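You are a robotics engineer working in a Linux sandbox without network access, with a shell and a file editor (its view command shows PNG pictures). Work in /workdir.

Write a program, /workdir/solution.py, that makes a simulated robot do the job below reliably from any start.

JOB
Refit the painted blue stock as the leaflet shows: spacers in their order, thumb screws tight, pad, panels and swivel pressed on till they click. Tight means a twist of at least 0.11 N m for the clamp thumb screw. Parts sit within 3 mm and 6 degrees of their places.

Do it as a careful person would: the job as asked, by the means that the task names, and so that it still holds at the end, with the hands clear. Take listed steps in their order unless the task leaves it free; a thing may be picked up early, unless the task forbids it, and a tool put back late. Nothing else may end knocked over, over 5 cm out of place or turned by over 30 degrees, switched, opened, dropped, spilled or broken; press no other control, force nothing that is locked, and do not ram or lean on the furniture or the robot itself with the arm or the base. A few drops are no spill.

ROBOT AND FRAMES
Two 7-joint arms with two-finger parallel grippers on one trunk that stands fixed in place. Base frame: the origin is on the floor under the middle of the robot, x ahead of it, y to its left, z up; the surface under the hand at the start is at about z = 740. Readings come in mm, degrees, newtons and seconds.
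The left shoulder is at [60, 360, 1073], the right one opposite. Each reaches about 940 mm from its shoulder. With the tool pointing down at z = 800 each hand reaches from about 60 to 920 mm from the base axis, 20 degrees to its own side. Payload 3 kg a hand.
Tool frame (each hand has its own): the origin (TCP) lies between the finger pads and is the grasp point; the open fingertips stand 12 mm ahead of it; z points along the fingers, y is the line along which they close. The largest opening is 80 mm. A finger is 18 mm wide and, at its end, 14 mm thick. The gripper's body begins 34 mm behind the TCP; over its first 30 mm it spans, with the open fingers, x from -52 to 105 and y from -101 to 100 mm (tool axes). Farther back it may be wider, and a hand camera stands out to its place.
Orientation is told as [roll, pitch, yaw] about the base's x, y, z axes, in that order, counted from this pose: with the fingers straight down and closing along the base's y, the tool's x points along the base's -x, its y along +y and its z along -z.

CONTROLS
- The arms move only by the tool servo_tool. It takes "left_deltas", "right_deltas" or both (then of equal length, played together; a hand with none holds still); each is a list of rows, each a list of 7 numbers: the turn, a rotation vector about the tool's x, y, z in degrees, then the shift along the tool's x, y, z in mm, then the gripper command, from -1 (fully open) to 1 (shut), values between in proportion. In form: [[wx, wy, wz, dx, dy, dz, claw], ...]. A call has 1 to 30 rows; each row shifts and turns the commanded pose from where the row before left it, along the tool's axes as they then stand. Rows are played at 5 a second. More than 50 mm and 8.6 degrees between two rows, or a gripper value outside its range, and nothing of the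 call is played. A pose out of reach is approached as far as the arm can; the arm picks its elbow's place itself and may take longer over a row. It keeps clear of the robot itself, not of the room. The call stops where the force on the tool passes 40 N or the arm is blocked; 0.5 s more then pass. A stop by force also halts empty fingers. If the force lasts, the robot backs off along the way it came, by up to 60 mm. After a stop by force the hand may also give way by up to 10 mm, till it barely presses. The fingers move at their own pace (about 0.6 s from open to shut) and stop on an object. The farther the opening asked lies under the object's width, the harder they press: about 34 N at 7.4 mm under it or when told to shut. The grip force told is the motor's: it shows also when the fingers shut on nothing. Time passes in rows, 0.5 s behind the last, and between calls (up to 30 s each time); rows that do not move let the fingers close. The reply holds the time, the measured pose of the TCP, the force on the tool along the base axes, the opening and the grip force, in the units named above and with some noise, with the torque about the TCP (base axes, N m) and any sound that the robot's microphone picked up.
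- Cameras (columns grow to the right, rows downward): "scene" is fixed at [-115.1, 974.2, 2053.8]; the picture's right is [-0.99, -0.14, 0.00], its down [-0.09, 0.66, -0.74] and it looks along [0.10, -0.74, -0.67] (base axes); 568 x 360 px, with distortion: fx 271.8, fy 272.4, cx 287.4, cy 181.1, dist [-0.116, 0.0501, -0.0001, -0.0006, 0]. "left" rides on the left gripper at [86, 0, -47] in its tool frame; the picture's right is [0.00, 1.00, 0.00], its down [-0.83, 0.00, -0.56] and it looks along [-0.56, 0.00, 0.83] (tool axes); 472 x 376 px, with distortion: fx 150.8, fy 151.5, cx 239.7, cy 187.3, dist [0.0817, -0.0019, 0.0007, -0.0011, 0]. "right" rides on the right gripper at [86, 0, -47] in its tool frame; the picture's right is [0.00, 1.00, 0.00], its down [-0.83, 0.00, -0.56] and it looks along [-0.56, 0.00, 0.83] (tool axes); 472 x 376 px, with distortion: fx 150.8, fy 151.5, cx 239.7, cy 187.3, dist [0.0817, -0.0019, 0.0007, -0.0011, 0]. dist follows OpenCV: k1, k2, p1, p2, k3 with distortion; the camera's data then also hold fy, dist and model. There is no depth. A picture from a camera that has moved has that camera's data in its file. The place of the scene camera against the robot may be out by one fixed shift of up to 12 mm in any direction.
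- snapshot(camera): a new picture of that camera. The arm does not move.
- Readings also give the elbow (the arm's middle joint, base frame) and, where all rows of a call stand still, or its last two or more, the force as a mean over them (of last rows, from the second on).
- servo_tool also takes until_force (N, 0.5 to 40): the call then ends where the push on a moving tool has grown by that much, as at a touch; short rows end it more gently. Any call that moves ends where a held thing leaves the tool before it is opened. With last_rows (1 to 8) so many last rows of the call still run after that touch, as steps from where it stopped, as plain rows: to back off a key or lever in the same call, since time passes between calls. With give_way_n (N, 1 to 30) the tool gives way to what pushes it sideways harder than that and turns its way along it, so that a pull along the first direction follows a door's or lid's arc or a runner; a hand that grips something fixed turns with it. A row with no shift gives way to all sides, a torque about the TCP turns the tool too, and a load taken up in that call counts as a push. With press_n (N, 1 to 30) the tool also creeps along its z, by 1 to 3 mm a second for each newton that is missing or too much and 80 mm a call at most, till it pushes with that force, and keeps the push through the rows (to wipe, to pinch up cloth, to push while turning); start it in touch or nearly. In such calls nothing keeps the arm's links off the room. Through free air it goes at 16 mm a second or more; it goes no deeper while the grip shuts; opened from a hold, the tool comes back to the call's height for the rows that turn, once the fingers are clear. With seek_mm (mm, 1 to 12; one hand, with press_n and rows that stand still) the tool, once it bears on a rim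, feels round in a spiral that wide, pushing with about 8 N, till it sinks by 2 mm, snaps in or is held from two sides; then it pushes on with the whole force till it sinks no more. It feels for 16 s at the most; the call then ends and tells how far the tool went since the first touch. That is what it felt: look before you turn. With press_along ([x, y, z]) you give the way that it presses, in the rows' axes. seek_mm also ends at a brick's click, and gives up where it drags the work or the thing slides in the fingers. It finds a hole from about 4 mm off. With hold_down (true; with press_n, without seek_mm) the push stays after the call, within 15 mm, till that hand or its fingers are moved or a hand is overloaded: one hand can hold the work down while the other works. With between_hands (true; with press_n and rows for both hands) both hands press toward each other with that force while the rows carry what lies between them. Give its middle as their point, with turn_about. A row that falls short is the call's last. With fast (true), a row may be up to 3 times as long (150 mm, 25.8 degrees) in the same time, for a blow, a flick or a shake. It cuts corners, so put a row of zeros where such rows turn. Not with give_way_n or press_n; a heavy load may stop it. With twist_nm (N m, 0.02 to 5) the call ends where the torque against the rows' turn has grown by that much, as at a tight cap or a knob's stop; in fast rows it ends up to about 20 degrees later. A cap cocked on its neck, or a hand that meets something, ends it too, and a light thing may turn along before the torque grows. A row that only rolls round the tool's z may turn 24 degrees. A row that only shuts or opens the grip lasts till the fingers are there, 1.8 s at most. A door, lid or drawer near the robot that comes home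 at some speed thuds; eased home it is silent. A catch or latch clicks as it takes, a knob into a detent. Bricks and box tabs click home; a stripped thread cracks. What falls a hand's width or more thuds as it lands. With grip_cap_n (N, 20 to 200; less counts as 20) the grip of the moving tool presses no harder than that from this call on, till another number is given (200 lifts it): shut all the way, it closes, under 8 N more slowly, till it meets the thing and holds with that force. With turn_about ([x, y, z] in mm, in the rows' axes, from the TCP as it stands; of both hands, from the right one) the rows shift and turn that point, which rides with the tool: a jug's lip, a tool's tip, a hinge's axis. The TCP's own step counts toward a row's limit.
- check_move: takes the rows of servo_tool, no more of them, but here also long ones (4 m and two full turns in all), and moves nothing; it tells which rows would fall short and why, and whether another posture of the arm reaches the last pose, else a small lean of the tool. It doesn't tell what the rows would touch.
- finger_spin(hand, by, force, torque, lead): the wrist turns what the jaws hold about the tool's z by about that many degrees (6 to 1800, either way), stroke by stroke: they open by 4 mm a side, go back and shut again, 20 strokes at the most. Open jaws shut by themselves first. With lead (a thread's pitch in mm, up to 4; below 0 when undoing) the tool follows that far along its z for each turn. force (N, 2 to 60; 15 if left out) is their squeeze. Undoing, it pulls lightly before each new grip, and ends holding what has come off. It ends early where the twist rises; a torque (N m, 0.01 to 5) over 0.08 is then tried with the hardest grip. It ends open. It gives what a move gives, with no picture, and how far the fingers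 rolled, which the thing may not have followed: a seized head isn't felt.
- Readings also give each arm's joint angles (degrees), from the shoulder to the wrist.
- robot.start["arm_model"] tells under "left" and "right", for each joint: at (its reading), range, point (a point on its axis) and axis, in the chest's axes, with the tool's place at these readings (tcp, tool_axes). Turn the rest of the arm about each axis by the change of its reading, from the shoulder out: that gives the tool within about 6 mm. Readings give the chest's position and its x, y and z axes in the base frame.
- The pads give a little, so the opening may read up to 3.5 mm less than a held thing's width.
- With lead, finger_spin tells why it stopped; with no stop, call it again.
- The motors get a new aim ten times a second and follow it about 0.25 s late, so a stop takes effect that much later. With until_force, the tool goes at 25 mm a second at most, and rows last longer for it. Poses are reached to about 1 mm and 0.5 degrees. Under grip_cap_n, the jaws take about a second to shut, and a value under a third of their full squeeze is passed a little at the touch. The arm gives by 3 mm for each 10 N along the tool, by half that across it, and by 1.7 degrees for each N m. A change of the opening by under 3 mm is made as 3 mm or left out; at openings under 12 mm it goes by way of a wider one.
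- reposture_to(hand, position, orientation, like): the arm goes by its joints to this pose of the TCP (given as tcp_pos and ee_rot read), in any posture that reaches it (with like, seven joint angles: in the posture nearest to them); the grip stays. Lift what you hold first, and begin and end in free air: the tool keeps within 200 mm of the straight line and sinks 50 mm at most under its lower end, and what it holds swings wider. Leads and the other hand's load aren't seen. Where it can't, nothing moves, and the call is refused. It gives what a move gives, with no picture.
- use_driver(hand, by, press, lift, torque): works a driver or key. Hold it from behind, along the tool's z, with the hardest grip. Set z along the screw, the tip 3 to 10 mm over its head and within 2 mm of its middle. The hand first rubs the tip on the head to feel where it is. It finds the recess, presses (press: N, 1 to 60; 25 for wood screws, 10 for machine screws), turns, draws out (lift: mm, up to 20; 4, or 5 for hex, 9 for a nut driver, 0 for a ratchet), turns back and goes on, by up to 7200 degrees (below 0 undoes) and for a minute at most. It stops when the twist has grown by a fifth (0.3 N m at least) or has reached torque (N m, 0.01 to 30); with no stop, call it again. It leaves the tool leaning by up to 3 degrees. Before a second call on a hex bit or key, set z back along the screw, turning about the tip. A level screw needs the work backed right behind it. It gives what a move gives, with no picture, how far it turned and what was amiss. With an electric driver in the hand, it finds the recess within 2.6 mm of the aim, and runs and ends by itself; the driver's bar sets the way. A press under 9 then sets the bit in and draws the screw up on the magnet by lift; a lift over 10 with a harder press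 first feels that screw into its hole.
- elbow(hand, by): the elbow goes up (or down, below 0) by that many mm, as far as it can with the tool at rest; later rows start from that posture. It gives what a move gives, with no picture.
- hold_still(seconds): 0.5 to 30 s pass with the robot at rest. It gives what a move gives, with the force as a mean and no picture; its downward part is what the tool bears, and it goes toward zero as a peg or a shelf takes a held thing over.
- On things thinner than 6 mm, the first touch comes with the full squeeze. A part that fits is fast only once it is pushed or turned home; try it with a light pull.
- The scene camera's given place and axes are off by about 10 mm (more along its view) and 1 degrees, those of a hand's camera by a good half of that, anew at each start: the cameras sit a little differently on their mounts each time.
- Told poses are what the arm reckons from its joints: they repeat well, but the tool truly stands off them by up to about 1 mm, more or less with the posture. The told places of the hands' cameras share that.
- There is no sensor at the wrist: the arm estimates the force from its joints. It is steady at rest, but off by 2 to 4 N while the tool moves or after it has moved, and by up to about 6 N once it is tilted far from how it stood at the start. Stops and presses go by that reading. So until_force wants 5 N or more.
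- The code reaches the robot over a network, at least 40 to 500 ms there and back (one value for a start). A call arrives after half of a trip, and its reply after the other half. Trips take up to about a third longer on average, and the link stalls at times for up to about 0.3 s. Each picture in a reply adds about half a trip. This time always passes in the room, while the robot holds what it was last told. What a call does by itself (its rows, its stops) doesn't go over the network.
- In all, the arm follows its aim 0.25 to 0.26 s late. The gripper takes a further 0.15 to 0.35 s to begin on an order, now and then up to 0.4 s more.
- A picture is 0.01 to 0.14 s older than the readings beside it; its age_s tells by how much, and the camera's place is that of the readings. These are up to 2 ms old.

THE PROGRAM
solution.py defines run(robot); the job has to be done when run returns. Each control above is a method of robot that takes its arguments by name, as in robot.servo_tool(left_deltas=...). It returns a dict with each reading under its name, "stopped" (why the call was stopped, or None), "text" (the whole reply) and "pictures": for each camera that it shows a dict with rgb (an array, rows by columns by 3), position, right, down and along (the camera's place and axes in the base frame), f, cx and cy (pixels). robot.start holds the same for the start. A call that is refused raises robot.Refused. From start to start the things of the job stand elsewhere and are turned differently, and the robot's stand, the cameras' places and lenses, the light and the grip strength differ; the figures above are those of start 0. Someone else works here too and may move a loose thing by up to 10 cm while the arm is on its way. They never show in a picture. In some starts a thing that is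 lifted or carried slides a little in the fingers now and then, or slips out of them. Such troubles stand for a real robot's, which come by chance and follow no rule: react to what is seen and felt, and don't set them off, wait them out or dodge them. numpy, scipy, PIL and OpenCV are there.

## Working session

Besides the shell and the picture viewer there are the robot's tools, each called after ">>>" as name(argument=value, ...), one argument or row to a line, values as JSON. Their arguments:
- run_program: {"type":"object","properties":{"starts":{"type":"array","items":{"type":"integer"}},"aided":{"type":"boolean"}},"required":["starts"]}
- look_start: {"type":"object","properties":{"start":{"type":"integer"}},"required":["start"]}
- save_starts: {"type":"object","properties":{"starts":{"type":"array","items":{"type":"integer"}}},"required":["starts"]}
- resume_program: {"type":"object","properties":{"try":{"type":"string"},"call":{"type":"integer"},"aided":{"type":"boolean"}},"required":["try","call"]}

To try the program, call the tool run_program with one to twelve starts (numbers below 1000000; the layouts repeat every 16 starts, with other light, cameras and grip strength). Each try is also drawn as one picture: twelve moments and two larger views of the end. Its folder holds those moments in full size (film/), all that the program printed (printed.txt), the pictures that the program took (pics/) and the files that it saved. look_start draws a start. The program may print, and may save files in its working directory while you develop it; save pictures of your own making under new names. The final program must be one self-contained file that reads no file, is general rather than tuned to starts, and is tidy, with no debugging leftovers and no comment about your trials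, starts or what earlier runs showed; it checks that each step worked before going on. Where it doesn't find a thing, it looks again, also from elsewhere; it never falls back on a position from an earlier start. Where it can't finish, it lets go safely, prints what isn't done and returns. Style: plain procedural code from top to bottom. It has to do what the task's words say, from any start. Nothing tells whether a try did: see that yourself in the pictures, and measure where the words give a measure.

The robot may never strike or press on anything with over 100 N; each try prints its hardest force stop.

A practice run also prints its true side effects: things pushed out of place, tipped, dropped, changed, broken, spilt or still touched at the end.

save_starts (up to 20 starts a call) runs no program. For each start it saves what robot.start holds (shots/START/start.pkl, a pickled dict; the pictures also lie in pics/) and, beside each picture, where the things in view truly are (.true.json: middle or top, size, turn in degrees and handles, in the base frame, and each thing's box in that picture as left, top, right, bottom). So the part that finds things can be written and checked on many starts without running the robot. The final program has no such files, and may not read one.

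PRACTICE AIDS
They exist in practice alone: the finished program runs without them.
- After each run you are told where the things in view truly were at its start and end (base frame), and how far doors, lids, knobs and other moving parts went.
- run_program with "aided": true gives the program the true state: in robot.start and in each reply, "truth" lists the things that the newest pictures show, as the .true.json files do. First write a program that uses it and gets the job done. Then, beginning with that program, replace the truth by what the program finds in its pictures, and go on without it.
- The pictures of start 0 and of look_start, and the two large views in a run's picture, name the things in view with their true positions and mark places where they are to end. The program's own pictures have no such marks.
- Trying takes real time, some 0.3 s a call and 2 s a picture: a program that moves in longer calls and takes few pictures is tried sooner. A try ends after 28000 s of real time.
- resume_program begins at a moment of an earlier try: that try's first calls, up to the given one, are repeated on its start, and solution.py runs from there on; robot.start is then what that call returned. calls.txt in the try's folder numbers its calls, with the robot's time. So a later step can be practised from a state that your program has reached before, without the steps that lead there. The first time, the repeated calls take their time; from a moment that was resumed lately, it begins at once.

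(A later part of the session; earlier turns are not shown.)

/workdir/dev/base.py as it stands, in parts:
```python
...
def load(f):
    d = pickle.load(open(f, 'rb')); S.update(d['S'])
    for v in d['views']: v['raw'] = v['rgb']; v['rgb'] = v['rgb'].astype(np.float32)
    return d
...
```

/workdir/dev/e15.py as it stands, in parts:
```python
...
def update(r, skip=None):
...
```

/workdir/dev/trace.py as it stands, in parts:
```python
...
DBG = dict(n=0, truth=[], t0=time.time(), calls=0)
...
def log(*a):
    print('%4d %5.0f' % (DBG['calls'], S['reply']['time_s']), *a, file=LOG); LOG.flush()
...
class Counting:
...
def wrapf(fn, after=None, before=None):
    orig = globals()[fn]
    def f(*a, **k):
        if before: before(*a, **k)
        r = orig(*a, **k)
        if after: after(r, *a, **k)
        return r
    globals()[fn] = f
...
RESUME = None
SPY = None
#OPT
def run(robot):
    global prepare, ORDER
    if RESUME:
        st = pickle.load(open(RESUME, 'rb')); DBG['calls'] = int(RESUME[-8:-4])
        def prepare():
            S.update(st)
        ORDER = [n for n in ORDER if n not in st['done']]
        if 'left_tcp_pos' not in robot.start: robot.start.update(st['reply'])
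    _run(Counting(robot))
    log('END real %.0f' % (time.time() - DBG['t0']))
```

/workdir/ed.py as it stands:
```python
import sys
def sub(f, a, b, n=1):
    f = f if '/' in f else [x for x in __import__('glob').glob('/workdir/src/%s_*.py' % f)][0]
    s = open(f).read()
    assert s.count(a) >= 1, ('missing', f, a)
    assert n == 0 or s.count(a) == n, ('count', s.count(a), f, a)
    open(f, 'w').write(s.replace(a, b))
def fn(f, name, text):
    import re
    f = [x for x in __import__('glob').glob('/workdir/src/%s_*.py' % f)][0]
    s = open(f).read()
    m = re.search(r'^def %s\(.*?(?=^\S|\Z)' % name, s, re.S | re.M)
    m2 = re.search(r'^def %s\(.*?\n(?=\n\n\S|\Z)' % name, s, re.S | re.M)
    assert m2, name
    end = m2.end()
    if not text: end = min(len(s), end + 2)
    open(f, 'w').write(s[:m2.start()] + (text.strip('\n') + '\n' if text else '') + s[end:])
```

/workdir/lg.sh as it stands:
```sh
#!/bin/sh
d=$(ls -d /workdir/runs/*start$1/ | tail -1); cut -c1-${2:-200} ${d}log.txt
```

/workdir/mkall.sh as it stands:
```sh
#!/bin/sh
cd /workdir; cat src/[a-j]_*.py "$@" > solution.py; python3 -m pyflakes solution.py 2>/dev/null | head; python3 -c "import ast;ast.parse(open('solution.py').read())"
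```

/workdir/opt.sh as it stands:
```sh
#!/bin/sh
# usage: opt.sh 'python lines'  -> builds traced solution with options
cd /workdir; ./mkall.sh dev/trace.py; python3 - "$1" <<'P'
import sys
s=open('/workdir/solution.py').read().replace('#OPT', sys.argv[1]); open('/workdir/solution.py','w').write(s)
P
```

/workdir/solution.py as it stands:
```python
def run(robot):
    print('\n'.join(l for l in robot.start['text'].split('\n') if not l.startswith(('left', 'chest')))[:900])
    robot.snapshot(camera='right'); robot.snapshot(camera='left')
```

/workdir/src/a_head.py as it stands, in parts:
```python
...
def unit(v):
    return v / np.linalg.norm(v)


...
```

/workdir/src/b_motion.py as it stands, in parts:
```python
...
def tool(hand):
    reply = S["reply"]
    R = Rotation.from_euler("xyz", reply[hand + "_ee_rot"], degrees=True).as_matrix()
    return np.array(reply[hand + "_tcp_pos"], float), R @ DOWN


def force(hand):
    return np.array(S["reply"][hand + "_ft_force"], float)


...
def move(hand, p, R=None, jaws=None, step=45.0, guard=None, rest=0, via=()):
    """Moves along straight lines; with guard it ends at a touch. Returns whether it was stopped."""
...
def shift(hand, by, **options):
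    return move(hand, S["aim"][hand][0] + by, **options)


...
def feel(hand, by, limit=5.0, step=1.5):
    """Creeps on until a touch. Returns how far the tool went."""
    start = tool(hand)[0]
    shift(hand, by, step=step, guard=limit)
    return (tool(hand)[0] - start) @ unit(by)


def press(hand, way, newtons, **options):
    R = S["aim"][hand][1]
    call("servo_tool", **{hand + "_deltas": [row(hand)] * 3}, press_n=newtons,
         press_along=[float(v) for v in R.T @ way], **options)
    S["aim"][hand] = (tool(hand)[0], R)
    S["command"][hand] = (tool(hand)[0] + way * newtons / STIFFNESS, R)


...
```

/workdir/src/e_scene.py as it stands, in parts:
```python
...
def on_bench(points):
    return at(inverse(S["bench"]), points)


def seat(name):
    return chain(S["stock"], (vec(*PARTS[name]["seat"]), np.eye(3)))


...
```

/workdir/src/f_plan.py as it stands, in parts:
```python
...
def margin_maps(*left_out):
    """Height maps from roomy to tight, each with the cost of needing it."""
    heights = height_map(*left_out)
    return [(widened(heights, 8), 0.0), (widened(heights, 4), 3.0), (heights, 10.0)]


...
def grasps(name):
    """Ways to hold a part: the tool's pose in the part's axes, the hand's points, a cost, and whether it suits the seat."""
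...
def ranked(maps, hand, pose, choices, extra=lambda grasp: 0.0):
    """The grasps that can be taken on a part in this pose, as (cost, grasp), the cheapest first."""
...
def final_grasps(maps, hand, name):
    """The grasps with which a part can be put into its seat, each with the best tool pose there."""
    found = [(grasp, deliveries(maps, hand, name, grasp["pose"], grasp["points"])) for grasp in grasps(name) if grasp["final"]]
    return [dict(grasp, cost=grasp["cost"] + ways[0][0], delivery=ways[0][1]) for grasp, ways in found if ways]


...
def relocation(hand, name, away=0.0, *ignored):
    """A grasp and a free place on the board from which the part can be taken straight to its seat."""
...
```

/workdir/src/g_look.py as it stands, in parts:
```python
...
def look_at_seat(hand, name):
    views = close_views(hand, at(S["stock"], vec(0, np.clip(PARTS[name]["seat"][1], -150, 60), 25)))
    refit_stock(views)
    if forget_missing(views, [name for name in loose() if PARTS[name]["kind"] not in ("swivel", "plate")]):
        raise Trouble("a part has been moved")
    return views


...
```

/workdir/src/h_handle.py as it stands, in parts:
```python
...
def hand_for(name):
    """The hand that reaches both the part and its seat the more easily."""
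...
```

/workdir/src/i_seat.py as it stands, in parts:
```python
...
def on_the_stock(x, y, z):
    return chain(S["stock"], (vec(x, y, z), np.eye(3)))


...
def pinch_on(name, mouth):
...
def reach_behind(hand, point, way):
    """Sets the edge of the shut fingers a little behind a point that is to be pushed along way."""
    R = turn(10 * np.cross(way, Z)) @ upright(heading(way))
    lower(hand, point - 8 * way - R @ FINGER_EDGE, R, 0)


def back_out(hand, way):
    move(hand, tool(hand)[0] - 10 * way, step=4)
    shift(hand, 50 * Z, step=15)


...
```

```bash
cd /workdir && cut -c1-170 runs/036_start1/log.txt | sed -n '/PART recoil/,$p' | grep -v 'both \[ *2.8\|far ' | awk '/both/{n++; if (n>45) next} {print}' | head -110
```

```text
 360   408 PART recoil pad real 183
 372   416    stock [ -1.7   1.3 784.4] yaw -0.0 err [-0.8  0.3 -0.6] yaw 0.0
 384   425    fit recoil pad score 0.69 at [   8.4 -460.9  770.5] yaw -0.2 tilt 0.3 | err [-1.   0.1 -0.5] true yaw 0.0 tilt 90 pics [69]
 385   425   pick right recoil pad cost 10.0 lean [0.3 0. ] yaw -0 at [ 0.  0. 20.] cant 0
 391   433    picked w 24.6
 399   445      feel right [ -0.  -0. -14.] went 7.2 at [   0.8 -224.7  790.6] F [-0.4 -0.7  0.9] stop
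 400   446      press right 12 at [   0.8 -224.6  790.5] F [-3.2 -2.9 12. ]
 416   460    fit recoil pad score 0.47 at [   0.5 -225.3  770.3] yaw -0.1 tilt 1.4 | err [-1.2 -0.2 -0.7] true yaw 0.0 tilt 90 pics [73]
 429   485      both [ 2.6  4.5 13.6] [ 2.6  4.5 13.6] L [ -74.7 -225.2  788.8] [-21.7  -0.6  -1.4] R [  79.4 -227.1  790.1] [21.5  0.7 -3. ]
 430   487      both [0.3 2.2 1.8] [0.3 1.1 0.1] L [ -74.5 -222.3  790.4] [-22.1  -1.2  -3.2] R [  79.7 -225.6  790.3] [21.8  0.7 -1.6]
 431   488      both [ 0.  -0.7  0.2] [ 0.  -0.4 -0.1] L [ -74.5 -222.3  790.4] [-22.1  -1.2  -3.1] R [  79.7 -225.6  790.3] [21.9  0.8 -1.6]
 432   490      both [ 0.  -0.7  0.2] [ 0.  -0.4 -0.1] L [ -74.8 -222.4  790.3] [-22.5  -1.2  -3.2] R [  79.4 -226.1  790.1] [22.3  0.8 -1.5]
 433   491      both [0.  2.5 0. ] [0.  2.5 0. ] L [ -74.1 -220.7  790.7] [-22.9  -1.5  -2.6] R [  80.  -224.3  790.9] [23.3 -0.1 -1.2]
 434   493      both [0.  2.5 0. ] [0.  2.5 0. ] L [ -74.  -218.6  790.7] [-23.1  -2.1  -1.5] R [  80.1 -221.6  790.5] [22.9 -1.5 -2.3]
 435   495      both [0.  2.5 0. ] [0.  2.5 0. ] L [ -74.  -218.4  790.5] [-21.5  -6.5  -1.2] R [  80.1 -221.5  790.4] [21.8 -6.2 -1.8]
 436   496      both [-0. -6. -0.] [-0. -6. -0.] L [ -74.  -221.6  790.9] [-23.   -1.1  -1.6] R [  80.2 -224.2  791. ] [23.2 -0.2 -1.3]
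 437   497      both [-1.2 -1.4  1. ] [-1.2 -1.8  0.5] L [ -75.8 -223.1  791.2] [-22.1  -0.7  -0.4] R [  78.2 -226.3  791.2] [24.1 -0.7 -1.9]
 438   499      both [0.7 0.1 0.7] [0.7 0.3 0.3] L [ -75.  -222.6  792.1] [-23.3  -0.6  -1.2] R [  79.3 -226.3  791.5] [24.6  0.  -1.6]
 439   500      both [0.  2.5 0. ] [0.  2.5 0. ] L [ -75.1 -220.9  792.3] [-24.   -1.2  -1.1] R [  78.9 -224.   791.6] [23.1 -0.5 -1.5]
 440   502      both [0.  2.5 0. ] [0.  2.5 0. ] L [ -74.9 -218.3  792.6] [-22.8  -1.4  -1.4] R [  79.1 -221.3  790.9] [22.9  0.  -2.8]
 441   504      both [0.  2.5 0. ] [0.  2.5 0. ] L [ -74.9 -218.3  792.7] [-21.3  -6.4  -1.2] R [  79.2 -220.6  790.6] [22.6 -3.6 -3.4]
 442   505      both [0.  2.5 0. ] [0.  2.5 0. ] L [ -75.3 -216.7  792.4] [-21.   -8.1  -1.6] R [  79.  -218.   790.8] [21.4 -4.6 -2.8]
 443   507      both [-0. -6. -0.] [-0. -6. -0.] L [ -74.6 -219.5  792.5] [-23.2  -0.2  -1. ] R [  79.2 -221.6  791.2] [22.  -0.1 -2.6]
 444   508      both [-0.4 -3.5 -3.2] [-0.4 -4.4 -2.3] L [ -75.7 -222.6  788.8] [-23.5   0.2  -0.7] R [  78.2 -225.5  789. ] [23.3  0.3 -0.9]
 445   509      both [ 0.6 -0.4  0.5] [ 0.6 -0.5 -0.1] L [ -74.9 -223.1  789.1] [-22.5   0.1  -0.5] R [  79.1 -226.1  788.2] [21.2  0.9 -1.4]
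 446   511      both [-0.2  0.1  0.2] [-0.2  0.1  0.7] L [ -75.1 -222.8  789.2] [-22.9   0.2  -0.6] R [  78.6 -225.6  789.5] [22.3  1.1 -2.4]
 447   512      both [ 0.1 -0.2  0.1] [ 0.1 -0.4 -0.6] L [ -75.2 -222.8  789.2] [-23.1   0.   -0.5] R [  78.8 -226.5  788.7] [22.6  1.6 -1.6]
 448   514      both [0.  2.5 0. ] [0.  2.5 0. ] L [ -75.  -221.   789.2] [-22.2  -0.9  -0.6] R [  78.9 -224.   789. ] [22.1  0.2 -1.6]
 449   515      both [0.  2.5 0. ] [0.  2.5 0. ] L [ -75.3 -218.8  789.2] [-22.8  -0.8  -1.2] R [  78.7 -221.9  788.9] [22.6 -0.4 -1.6]
 450   517      both [0.  2.5 0. ] [0.  2.5 0. ] L [ -75.2 -217.   789.8] [-23.5  -0.3  -1.1] R [  78.8 -219.   788.9] [23.1 -0.7 -1.6]
 451   519      both [0.  2.5 0. ] [0.  2.5 0. ] L [ -75.1 -215.5  789.5] [-21.2  -3.8  -1.8] R [  78.9 -218.4  789.1] [22.5 -4.1 -1.1]
 452   520      both [0.  2.5 0. ] [0.  2.5 0. ] L [ -75.3 -214.8  788.9] [-19.8  -7.5  -3.9] R [  78.8 -216.6  788.3] [21.6 -6.9 -0.2]
 453   522      both [-0. -6. -0.] [-0. -6. -0.] L [ -75.1 -217.4  789.8] [-22.5   0.4  -0.1] R [  78.8 -218.5  788.8] [23.3  1.  -2.4]
 454   524      both [ 1.5 -5.6  2.1] [ 1.5 -7.5  2.7] L [ -73.9 -223.2  791.9] [-23.3  -0.7  -1.1] R [  79.8 -226.4  791.2] [24.1  0.3 -2.2]
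 455   525      both [0.  2.5 0. ] [0.  2.5 0. ] L [ -74.2 -221.2  792.1] [-23.1  -1.   -0.4] R [  79.6 -223.8  791. ] [23.4 -0.5 -1.7]
 456   527      both [0.  2.5 0. ] [0.  2.5 0. ] L [ -73.6 -218.5  792. ] [-23.7  -1.7  -1.1] R [  80.3 -221.4  791.1] [23.7  0.1 -2.2]
 457   529      both [0.  2.5 0. ] [0.  2.5 0. ] L [ -73.7 -216.7  791.7] [-23.7  -1.9   0. ] R [  80. -219.  791.] [24.1  0.3 -2.7]
 458   530      both [0.  2.5 0. ] [0.  2.5 0. ] L [ -73.9 -215.8  791.6] [-23.8  -6.   -0.2] R [  79.8 -218.5  791.2] [23.2 -3.6 -2.8]
 459   532      both [0.  2.5 0. ] [0.  2.5 0. ] L [ -73.8 -214.9  792. ] [-21.6  -9.3  -2. ] R [  80.  -217.7  790.6] [21.8 -7.4 -3.1]
 460   533      both [-0. -6. -0.] [-0. -6. -0.] L [ -74.  -217.5  792. ] [-24.3  -0.7  -0.5] R [  80.  -219.4  791.2] [24.6  1.4 -3.5]
 461   535      both [ 0.4 -5.5 -2.7] [ 0.4 -6.6 -2.3] L [ -73.3 -222.8  789.3] [-23.6  -1.    0. ] R [  80.3 -225.3  788.8] [24.3  0.4 -1.6]
 462   536      both [-0.1 -0.2 -0. ] [-0.1 -0.7  0.1] L [ -73.7 -222.9  789.2] [-24.1  -1.3   0. ] R [  80.  -226.7  789.2] [24.7  0.6 -2.2]
 463   538      both [ 0.2 -0.1  0.1] [ 0.2  0.7 -0.3] L [ -73.5 -222.8  789.3] [-23.6  -1.1   0.1] R [  80.1 -225.7  788.6] [24.8  0.7 -2.4]
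 464   539      both [0.  2.5 0. ] [0.  2.5 0. ] L [ -73.5 -220.3  789.1] [-22.9  -1.3  -0.2] R [  80.  -223.3  788.8] [25.1  0.2 -1.8]
 465   541      both [0.  2.5 0. ] [0.  2.5 0. ] L [ -73.4 -218.4  789.4] [-23.6  -1.   -0.4] R [  80.4 -220.8  789. ] [25.2 -0.4 -1.5]
 466   542      both [0.  2.5 0. ] [0.  2.5 0. ] L [ -73.3 -216.1  789.5] [-24.3  -0.7  -1. ] R [  80.6 -218.8  788.6] [24.3  0.4 -1.5]
 467   544      both [0.  2.5 0. ] [0.  2.5 0. ] L [ -73.5 -214.6  789.8] [-21.9  -2.9  -1.4] R [  80.5 -217.6  788.3] [22.5 -2.9 -1.7]
 468   546      both [0.  2.5 0. ] [0.  2.5 0. ] L [ -73.4 -214.5  789.7] [-22.5  -7.2  -1.9] R [  80.6 -217.4  788.2] [22.2 -8.2 -1.9]
 469   547      both [-0. -6. -0.] [-0. -6. -0.] L [ -73.7 -216.9  789.2] [-25.3  -0.1   0.1] R [  80.1 -219.1  789.2] [24.3  1.4 -1.3]
 470   549      both [-2.1 -6.1  1.4] [-2.1 -6.9  1. ] L [ -76.2 -223.4  790.5] [-24.9  -0.9   0.3] R [  77.7 -225.2  789.1] [24.3  1.6 -1.5]
 471   550      both [0.4 0.4 0.1] [ 0.4 -0.8  1.1] L [ -75.9 -222.5  790.7] [-24.4  -1.5  -0.1] R [  78.  -225.9  790.4] [24.2  1.6 -1.8]
 472   552      both [ 0.1 -0.5 -0.1] [ 0.1 -0.1 -0.2] L [ -75.5 -223.6  790.1] [-25.   -1.7  -0.6] R [  78.3 -226.1  790.5] [24.6  0.9 -1.8]
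 473   553      both [-0.3  0.6  0.5] [-0.3  0.1 -0.3] L [ -75.7 -222.7  790.8] [-24.2  -0.9  -0.7] R [  77.9 -225.7  789.5] [24.4  1.4 -1.6]
 493   587 TROUBLE <run_path>.Trouble: the pad did not find the rods ['f', 'refit', 'bring', 'bring_pad', 'pinch_on']
 495   589   survey
 525   620    leaflet [138. -60.   0.] -0.2 score 0.62
 525   620 PART recoil pad real 313
 537   631    stock [ -2.4   2.3 785. ] yaw -0.1 err [-1.5  0.3 -0. ] yaw 0.0
 613   754 TROUBLE <run_path>.Trouble: the pad did not find the rods ['f', 'refit', 'bring', 'bring_pad', 'pinch_on']
 615   756   survey
 645   786    leaflet [138. -60.   0.] -0.2 score 0.62
 645   786 PART recoil pad real 394
 657   796    stock [ -2.8   3.  784.5] yaw -0.0 err [-0.9  0.  -0.5] yaw 0.0
 688   852      feel left [ -0.  -0. -10.] went 4.2 at [ -9.2  19.9 816.7] F [ 0.3 -1.6  0.3] stop
 689   853      press left 25 at [ -9.1  19.9 816.6] F [-7.3 -1.4 25.7]
 693   861      feel right [-0.  20.6  0.1] went 9.9 at [   0.  -226.8  794. ] F [ 0.6 -2.7 -0.2] stop
 694   862      press right 16 at [   1.5 -226.3  793.6] F [ -0.1 -14.1  -0.1]
 695   862       heard: snap
 695   864      press right 24 at [   2.5 -225.3  792.8] F [ -0.8 -22.1   0. ]
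 711   882    stock [ -2.8   3.  784.6] yaw -0.0 err [-0.9  0.1 -0.4] yaw 0.0
 711   882    fit recoil pad score 0.87 at [  -0.8 -202.   784.5] yaw -0.1 tilt 1.3 | err [-1.5  0.1 -0.5] true yaw 0.0 tilt 90 pics [96]
 711   882   home recoil pad
 711   882 PART cheek rest real 442
 726   897    fit first thumb screw score 0.44 at [-110.7  -67.9  765.3] yaw 33.5 tilt 90.9 | err [ 0.8  0.7 -0.5] true yaw -141.0 tilt 90 pics [99]
 726   897 TROUBLE <run_path>.Trouble: there is no way to move the first thumb screw ['f', 'refit', 'clear_zone', 'set_aside']
 728   901   survey
 757   928    leaflet [138. -60.   0.] -0.2 score 0.62
 757   928 PART cheek rest real 460
 770   942    fit first thumb screw score 0.42 at [-110.8  -68.   765.7] yaw -139.4 tilt 90.3 | err [ 0.8  0.7 -0.2] true yaw -141.0 tilt 90 pics [109]
 770   942 TROUBLE <run_path>.Trouble: there is no way to move the first thumb screw ['f', 'refit', 'clear_zone', 'set_aside']
 772   947   survey
 801   972    leaflet [138. -60.   0.] -0.2 score 0.62
 801   972 PART cheek rest real 478
 814   985    fit first thumb screw score 0.43 at [-110.7  -67.9  765.6] yaw 38.3 tilt 90.1 | err [ 0.8  0.7 -0.4] true yaw -141.0 tilt 90 pics [119]
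 814   985 TROUBLE <run_path>.Trouble: there is no way to move the first thumb screw ['f', 'refit', 'clear_zone', 'set_aside']
 816   990   survey
 846  1017    leaflet [138. -60.   0.] -0.2 score 0.62
 846  1017 PART cheek rest real 497
 859  1031    fit first thumb screw score 0.44 at [-110.9  -68.   765.5] yaw -139.5 tilt 90.2 | err [ 0.7  0.6 -0.5] true yaw -141.0 tilt 90 pics [129]
 859  1031 TROUBLE <run_path>.Trouble: there is no way to move the first thumb screw ['f', 'refit', 'clear_zone', 'set_aside']
 861  1035   survey
 890  1062    leaflet [138. -60.   0.] -0.2 score 0.62
 890  1062 PART cheek rest real 515
 903  1074    fit first thumb screw score 0.42 at [-110.9  -67.9  765.6] yaw -141.8 tilt 89.9 | err [ 0.6  0.7 -0.5] true yaw -141.0 tilt 90 pics [139]
 903  1074 TROUBLE <run_path>.Trouble: there is no way to move the first thumb screw ['f', 'refit', 'clear_zone', 'set_aside']
 905  1080   survey
 934  1108    leaflet [138. -60.   0.] -0.2 score 0.62
 934  1108 PART cheek rest real 533
 947  1120    fit first thumb screw score 0.44 at [-110.9  -67.9  765.6] yaw 40.0 tilt 89.8 | err [ 0.7  0.7 -0.4] true yaw -141.0 tilt 90 pics [149]
 947  1120 TROUBLE <run_path>.Trouble: there is no way to move the first thumb screw ['f', 'refit', 'clear_zone', 'set_aside']
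 949  1126   survey
 979  1153    leaflet [138. -60.   0.] -0.2 score 0.62
 980  1156 END real 551
```

```bash
cd /workdir && python3 - <<'E'
from ed import *
sub('dev/trace.py', """        st = pickle.load(open(RESUME, 'rb')); DBG['calls'] = int(RESUME[-8:-4])
""", """        st = pickle.load(open(RESUME, 'rb')); DBG['calls'] = int(RESUME[-8:-4]) if 'state' in RESUME else 0
        if 'S' in st:
            st['S']['poses'][st['name']] = st['result'][0]; st = st['S']
        if EXP:
            S.update(st, robot=Counting(robot)); return EXP()
""")
sub('dev/trace.py', "SPY = None\n", """SPY = EXP = None
def spy(hand, *keys):
    q = S['robot'].snapshot(camera=hand); r = S['reply']
    log('        spy', [(x['name'][:6], on_bench(x['centre']).tolist().__repr__() and np.round(on_bench(x['centre']), 1).tolist(), x['yaw'], x['tilt']) for x in DBG['truth'] if any(k in x['name'] for k in keys)])
""")
E
cat > dev/e1.py <<'E'
RESUME='/workdir/runs/036_start1/fit073.pkl'
def EXP():
    n = [0]
    def after(r, *a):
        n[0] += 1
        if n[0] in (1, 5, 6, 9, 11, 12, 15, 18, 19): spy('right', 'recoil', 'orange b')
        if n[0] == 19: raise SystemExit
    wrapf('shift_both', after)
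    pinch_on('recoil pad', on_the_stock(ROD_MIDDLE, ROD_TIPS - 13, 0))
E
./opt.sh "$(cat dev/e1.py)"; python3 -c "
import json;d=json.load(open('start0/pics/000_scene.true.json')) if 0 else None
import pickle;d=pickle.load(open('runs/036_start1/fit073.pkl','rb'));print([t for t in d['truth'] if 'recoil' in t['name'] or 'orange' in t['name'] or 'stock' in t['name']])"
```

```text
[{'name': 'orange butt spacer', 'centre': [578.0, 7.0, 784.0], 'size': [135.0, 39.0, 8.0], 'yaw': 0.0, 'tilt': 90, 'foot_top_z': [765.0, 804.0]}, {'name': 'black recoil pad', 'centre': [578.0, -32.0, 771.0], 'size': [135.0, 39.0, 26.0], 'yaw': 0.0, 'tilt': 90, 'foot_top_z': [752.0, 791.0]}, {'name': 'stock leaflet', 'centre': [813.0, 136.0, 873.0], 'size': [420.0, 193.0, 265.0], 'yaw': -89.0, 'tilt': 0, 'foot_top_z': [740.0, 1005.0]}, {'name': 'blue butt stock', 'centre': [576.0, 194.0, 785.0], 'size': [335.0, 138.0, 38.0], 'yaw': -90.0, 'tilt': 0, 'foot_top_z': [766.0, 804.0]}]
```

>>> resume_program(
  try="036_start1",
  call=416,
  aided=true,
)

```text
start 1: the program ran to its end; ended at 508 s after 34 calls; force stops 0; side effects: painted pad is still touched; picture: runs/040_start1/film.png
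truly, at the start (base frame, mm): white butt spacer middle [585.0, -214.0, 771.0], turned 0.0 degrees; grey butt spacer middle [585.0, -109.0, 771.0], turned 0.0 degrees; orange butt spacer middle [585.0, -162.0, 771.0], turned 0.0 degrees; blue cheek rest middle [417.0, -44.0, 771.0], turned 140.0 degrees; black recoil pad middle [585.0, -268.0, 771.0], turned 0.0 degrees; clamp thumb screw middle [358.0, 242.0, 749.0], turned -129.0 degrees; clamp thumb screw middle [474.0, 114.0, 765.0], turned -51.0 degrees; carbon side panel middle [637.0, 502.0, 764.0], turned -179.0 degrees; rubber grip panel middle [444.0, 339.0, 762.0], turned 69.0 degrees; push button swivel middle [419.0, 395.0, 784.0], turned 0.0 degrees; blue butt stock middle [576.0, 192.0, 785.0], turned -90.0 degrees; stock leaflet middle [813.0, 136.0, 873.0], turned -89.0 degrees; beige work board middle [530.0, 120.0, 764.0], turned -90.0 degrees; wooden rod handle middle [810.0, 595.0, 811.0], turned -90.0 degrees
truly, at the end (base frame, mm): white butt spacer middle [578.0, 23.0, 784.0], turned 0.0 degrees; grey butt spacer middle [578.0, 15.0, 784.0], turned 0.0 degrees; orange butt spacer middle [578.0, 7.0, 784.0], turned 0.0 degrees; blue cheek rest middle [441.0, 213.0, 771.0], turned -90.0 degrees; black recoil pad middle [579.0, -27.0, 786.0], turned 1.0 degrees; clamp thumb screw middle [358.0, 242.0, 749.0], turned -129.0 degrees; clamp thumb screw middle [473.0, 113.0, 766.0], turned -141.0 degrees; carbon side panel middle [637.0, 502.0, 764.0], turned -179.0 degrees; rubber grip panel middle [444.0, 339.0, 762.0], turned 69.0 degrees; push button swivel middle [419.0, 395.0, 784.0], turned 0.0 degrees; beige work board middle [530.0, 120.0, 764.0], turned -90.0 degrees; blue butt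 stock middle [576.0, 194.0, 785.0], turned -90.0 degrees; stock leaflet middle [813.0, 136.0, 873.0], turned -89.0 degrees
```

```bash
cd /workdir && ./lg.sh 1 200
```

```text
   7   476      both [ 2.8 -0.2  0.6] [-2.8 -0.2  0.2] L [ -79.9 -227.5  777.6] [-0.6 -1.9 -0.9] R [  79.7 -229.7  776.6] [-0.6  0.3 -1.5]
   8   476         spy [('orange', [1.6, -186.1, 784.0], 0.0, 90), ('black ', [1.7, -225.1, 771.0], 0.0, 90)]
   9   478      both [2.8 0.  0.3] [-2.8 -0.1 -0.8] L [ -77.6 -227.4  778.1] [-2.3 -1.1 -1.9] R [  76.9 -229.3  775.9] [ 2.8 -0.2 -1.6]
  10   480      both [ 2.8 -0.1 -0.3] [-2.8 -0.6  0. ] L [ -76.7 -228.3  777.3] [-6.5 -1.2 -1.4] R [  75.8 -231.1  775.9] [ 6.3  0.2 -0.9]
  11   482      both [2.8 1.  0.7] [-2.8  1.5  0. ] L [ -75.8 -228.3  776.7] [-13.5  -0.7  -0.3] R [  75.3 -230.6  776.4] [13.2 -0.3 -2.4]
  12   484      both [2.8 1.  1.4] [-2.8  0.9 -0.6] L [ -75.8 -227.9  777.6] [-18.   -0.8  -0.7] R [  74.7 -230.5  776.7] [17.9 -0.5 -2.9]
  13   484         spy [('orange', [1.6, -186.1, 784.0], 0.0, 90), ('black ', [-0.3, -225.1, 773.0], 0.0, 90)]
  14   486      both [ 3.1  4.5 13.6] [ 3.1  4.5 13.6] L [ -74.2 -224.8  789.9] [-21.3  -1.5  -0.9] R [  79.8 -226.5  790.7] [21.2 -0.6 -3.1]
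  15   486         spy [('orange', [1.6, -186.1, 784.0], 0.0, 90), ('black ', [3.7, -221.1, 786.0], 1.0, 90)]
  16   488      both [-0.2  1.4  1.3] [-0.2  0.6 -0.4] L [ -74.5 -222.7  790.6] [-20.4  -0.3  -0.6] R [  79.5 -226.1  790.3] [19.8 -0.6 -2.3]
  17   489      both [ 0.1 -0.7  0.6] [0.1 0.2 0. ] L [ -74.5 -222.7  790.7] [-20.4  -0.4  -0.6] R [  79.5 -226.1  790.3] [19.8 -0.6 -2.3]
  18   490      both [ 0.1 -0.7  0.5] [0.1 0.2 0. ] L [ -74.5 -222.7  790.7] [-20.3  -0.3  -0.6] R [  79.5 -226.1  790.3] [19.7 -0.6 -2.4]
  19   490         spy [('orange', [1.6, -186.1, 784.0], 0.0, 90), ('black ', [2.7, -220.1, 786.0], 0.0, 90)]
  20   492      both [0.  2.5 0. ] [0.  2.5 0. ] L [ -74.4 -221.1  791. ] [-20.2  -0.7  -0.9] R [  79.8 -222.8  790.5] [20.4 -0.7 -1.4]
  21   494      both [0.  2.5 0. ] [0.  2.5 0. ] L [ -74.9 -219.1  790.5] [-21.3  -1.8  -1.7] R [  79.3 -221.   790.2] [20.7 -4.6 -2.3]
  22   494         spy [('orange', [1.6, -186.1, 784.0], 0.0, 90), ('black ', [2.7, -216.1, 786.0], 1.0, 90)]
  23   496      both [0.  2.5 0. ] [0.  2.5 0. ] L [ -75.  -218.8  790.2] [-19.9  -7.5  -4. ] R [  79.3 -220.   789.5] [18.2 -8.7 -1.8]
  24   496         spy [('orange', [1.6, -186.1, 785.0], 0.0, 90), ('black ', [2.7, -215.1, 786.0], 1.0, 91)]
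  25   498      both [-0. -6. -0.] [-0. -6. -0.] L [ -74.5 -221.3  790.7] [-21.1   0.   -0.5] R [  79.5 -223.   790.3] [21.1 -0.6 -1.8]
  26   499      both [-0.7 -2.1  1.8] [-0.7 -2.9  1.3] L [ -74.8 -223.4  792.1] [-21.4   0.   -0.4] R [  79.1 -225.7  791.8] [22.3 -0.3 -1.9]
  27   501      both [0.  2.5 0. ] [0.  2.5 0. ] L [ -75.3 -221.1  792.1] [-20.6  -0.7   0.4] R [  78.7 -223.1  791.8] [20.3 -1.2 -2.6]
  28   501         spy [('orange', [1.6, -186.1, 784.0], 0.0, 90), ('black ', [2.7, -218.1, 788.0], 1.0, 91)]
  29   503      both [0.  2.5 0. ] [0.  2.5 0. ] L [ -75.  -219.7  792.6] [-20.9  -1.7  -0.5] R [  79.3 -222.   791.8] [20.4 -2.  -2.5]
  30   504      both [0.  2.5 0. ] [0.  2.5 0. ] L [ -74.7 -219.   792.8] [-20.9  -5.1  -0.9] R [  79.4 -222.   791.8] [18.9 -8.3 -2.4]
  31   506      both [-0. -6. -0.] [-0. -6. -0.] L [ -75.2 -222.4  791.5] [-22.1  -0.1  -1.1] R [  78.6 -224.2  792.2] [21.5 -0.6 -3. ]
  32   506         spy [('orange', [1.6, -186.1, 784.0], 0.0, 90), ('black ', [2.7, -219.1, 788.0], 1.0, 91)]
  33   507      both [ 0.1 -1.  -1.6] [ 0.1 -1.7 -3.2] L [ -75.3 -223.6  790.4] [-20.8  -0.7  -1. ] R [  78.9 -225.4  788.6] [21.7  0.3 -1.7]
  34   507         spy [('orange', [1.6, -186.1, 784.0], 0.0, 90), ('black ', [2.7, -220.1, 786.0], 1.0, 91)]
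```

```bash
cd /workdir && grep -n -i -A22 'def push_cheek\|def fit_cheek\|def cheek' src_v1/*.py | cut -d- -f3- | head -60; cat > /tmp/t.py <<'E'
exec(open('/workdir/dev/base.py').read())
d = load('/workdir/runs/036_start1/fit099.pkl'); name = d['name']; S['poses'][name] = d['result'][0]
print({n: on_bench(p[0]) for n, p in S['poses'].items()}, on_bench(S['leaflet'][0]), S['bench'][0])
reachable = lambda h, p: True
pose = S['poses'][name]
across = unit(np.cross(Z, pose[1][:, 2])); S['poses'][name] = pose = pose[0], np.c_[np.cross(across, pose[1][:, 2]), across, pose[1][:, 2]]
print(pose[1], hand_for(name))
maps = margin_maps(name)
for hand in HANDS:
    print(hand, len(ranked(maps, hand, pose, grasps(name))), len(final_grasps(maps, hand, name)), relocation(hand, name) is not None)
E
python3 /tmp/t.py
```

```text
{'swivel': array([-157. ,  202.5,  779.5]), 'carbon panel': array([ 60.57, 310.02, 763.58]), 'rubber panel': array([-132.49,  146.06,  759.39]), 'second thumb screw': array([-228.12,   56.8 ,  753.95]), 'cheek rest': array([-160.08,   19.09,  770.53]), 'first thumb screw': array([-110.68,  -67.95,  765.3 ]), 'white spacer': array([  -1.05, -168.52,  783.  ]), 'grey spacer': array([  -0.79, -176.74,  783.59]), 'orange spacer': array([  -0.27, -184.77,  783.26]), 'recoil pad': array([  -0.85, -201.99,  784.46])} [138. -60.   0.] [576.89 193.06   0.  ]
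[[ 0.01 -0.78 -0.62]
 [-0.01 -0.62  0.78]
 [-1.    0.   -0.02]] left
left 0 432 False
right 0 432 False
```

```bash
cd /workdir && cat > dev/e2.py <<'E'
RESUME='/workdir/runs/036_start0/fit079.pkl'
def EXP():
    name = 'cheek rest'; hand = 'right'
    S['poses'][name] = on_the_stock(-72.5, -74.5, 0)
    way = S['stock'][1][:, 0]
    reach_behind(hand, seat(name)[0] - (11 + 17) * way - Z, way)
    feel(hand, 20 * way, 5, 2.5)
    spy(hand, 'cheek', 'butt stock', 'board')
    for n in (8, 11, 14):
        press(hand, way, n)
        spy(hand, 'cheek', 'butt stock', 'board')
    for dz in (1.5, -3, 1.5):
        shift(hand, 0 * way); p = S['command'][hand][0]
        move(hand, tool(hand)[0] + 4 * way + dz * Z, step=1)
        log(on_bench(tool(hand)[0]), force(hand))
        spy(hand, 'cheek', 'butt stock', 'board')
    back_out(hand, way)
    look_at_seat(hand, name)
E
./opt.sh "$(cat dev/e2.py)"
```

```text
(no output)
```

>>> resume_program(
  try="036_start0",
  call=502,
  aided=true,
)

```text
start 0: the program ran to its end; ended at 648 s after 38 calls; force stops 0; side effects: none; picture: runs/041_start0/film.png
truly, at the start (base frame, mm): white butt spacer middle [685.0, -314.0, 771.0], turned 0.0 degrees; grey butt spacer middle [685.0, -209.0, 771.0], turned 0.0 degrees; orange butt spacer middle [685.0, -262.0, 771.0], turned 0.0 degrees; blue cheek rest middle [513.0, -399.0, 771.0], turned 156.0 degrees; black recoil pad middle [685.0, -368.0, 771.0], turned 0.0 degrees; clamp thumb screw middle [567.0, 453.0, 765.0], turned 56.0 degrees; clamp thumb screw middle [528.0, 129.0, 765.0], turned -60.0 degrees; carbon side panel middle [745.0, 370.0, 764.0], turned 167.0 degrees; rubber grip panel middle [584.0, 346.0, 763.0], turned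 107.0 degrees; push button swivel middle [519.0, 295.0, 784.0], turned 0.0 degrees; blue butt stock middle [676.0, 92.0, 785.0], turned -90.0 degrees; beige work board middle [630.0, 20.0, 764.0], turned -90.0 degrees
truly, at the end (base frame, mm): white butt spacer middle [682.0, -78.0, 784.0], turned 0.0 degrees; grey butt spacer middle [683.0, -86.0, 784.0], turned 0.0 degrees; orange butt spacer middle [683.0, -95.0, 784.0], turned -1.0 degrees; blue cheek rest middle [644.0, 19.0, 785.0], turned -90.0 degrees; black recoil pad middle [683.0, -112.0, 785.0], turned 0.0 degrees; clamp thumb screw middle [571.0, 452.0, 766.0], turned -31.0 degrees; clamp thumb screw middle [533.0, 130.0, 766.0], turned 28.0 degrees; carbon side panel middle [749.0, 371.0, 764.0], turned 168.0 degrees; rubber grip panel middle [588.0, 346.0, 762.0], turned 105.0 degrees; push button swivel middle [523.0, 295.0, 784.0], turned 0.0 degrees; blue butt stock middle [683.0, 93.0, 785.0], turned -90.0 degrees; beige work board middle [634.0, 20.0, 764.0], turned -90.0 degrees; stock leaflet middle [960.0, 78.0, 873.0], turned -87.0 degrees; brass rod guide middle [765.0, 545.0, 767.0], turned -90.0 degrees; patch tin middle [765.0, 640.0, 767.0], turned -90.0 degrees
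```

```bash
cd /workdir && ./lg.sh 0 200
```

```text
   8   620      feel right [20.  -0.2 -0.1] went 10.2 at [-94.8 -72.7 794.6] F [-3.8  1.7 -0.1] stop
   9   620         spy [('blue c', [-43.9, -73.6, 784.0], -92.0, 0), ('beige ', [-44.9, -73.6, 764.0], -90.0, 0), ('blue b', [4.0, -0.6, 785.0], -91.0, 0)]
  10   622      press right 8 at [-94.6 -72.6 794.5] F [-8.7  2.7 -0.6]
  11   622         spy [('blue c', [-43.9, -73.6, 784.0], -92.0, 0), ('beige ', [-44.9, -73.6, 764.0], -90.0, 0), ('blue b', [4.0, -0.6, 785.0], -91.0, 0)]
  12   624      press right 11 at [-94.5 -72.7 794.2] F [-10.4   3.3  -0.3]
  13   624         spy [('blue c', [-43.9, -73.6, 785.0], -92.0, 0), ('beige ', [-44.9, -73.6, 764.0], -90.0, 0), ('blue b', [4.0, -0.6, 785.0], -91.0, 0)]
  14   625      press right 14 at [-94.  -71.7 794.2] F [-14.2   2.7   0.3]
  15   625         spy [('blue c', [-43.9, -73.6, 785.0], -92.0, 0), ('beige ', [-43.9, -73.6, 764.0], -90.0, 0), ('blue b', [4.0, -0.6, 785.0], -91.0, 0)]
  17   628 [-94.3 -72.6 796.4] [-6.1  0.7 -1.5]
  18   628         spy [('blue c', [-43.9, -73.6, 785.0], -92.0, 0), ('beige ', [-43.9, -73.6, 764.0], -90.0, 0), ('blue b', [4.0, -0.6, 785.0], -91.0, 0)]
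  20   632 [-92.8 -72.3 792.1] [-17.9   2.2   1.3]
  21   632         spy [('blue c', [-42.9, -73.6, 785.0], -92.0, 0), ('beige ', [-42.9, -73.6, 764.0], -90.0, 0), ('blue b', [5.0, -0.6, 785.0], -91.0, 0)]
  23   635 [-80.7 -74.9 794.1] [-8.   1.8 -0.2]
  24   635         spy [('blue c', [-29.9, -74.6, 785.0], -90.0, 0), ('beige ', [-40.9, -73.6, 764.0], -90.0, 0), ('blue b', [8.0, -0.5, 785.0], -90.0, 0)]
  38   647    stock [  8.1  -0.1 785.6] yaw -0.2 err [0.1 0.4 0.6] yaw 0.0
```

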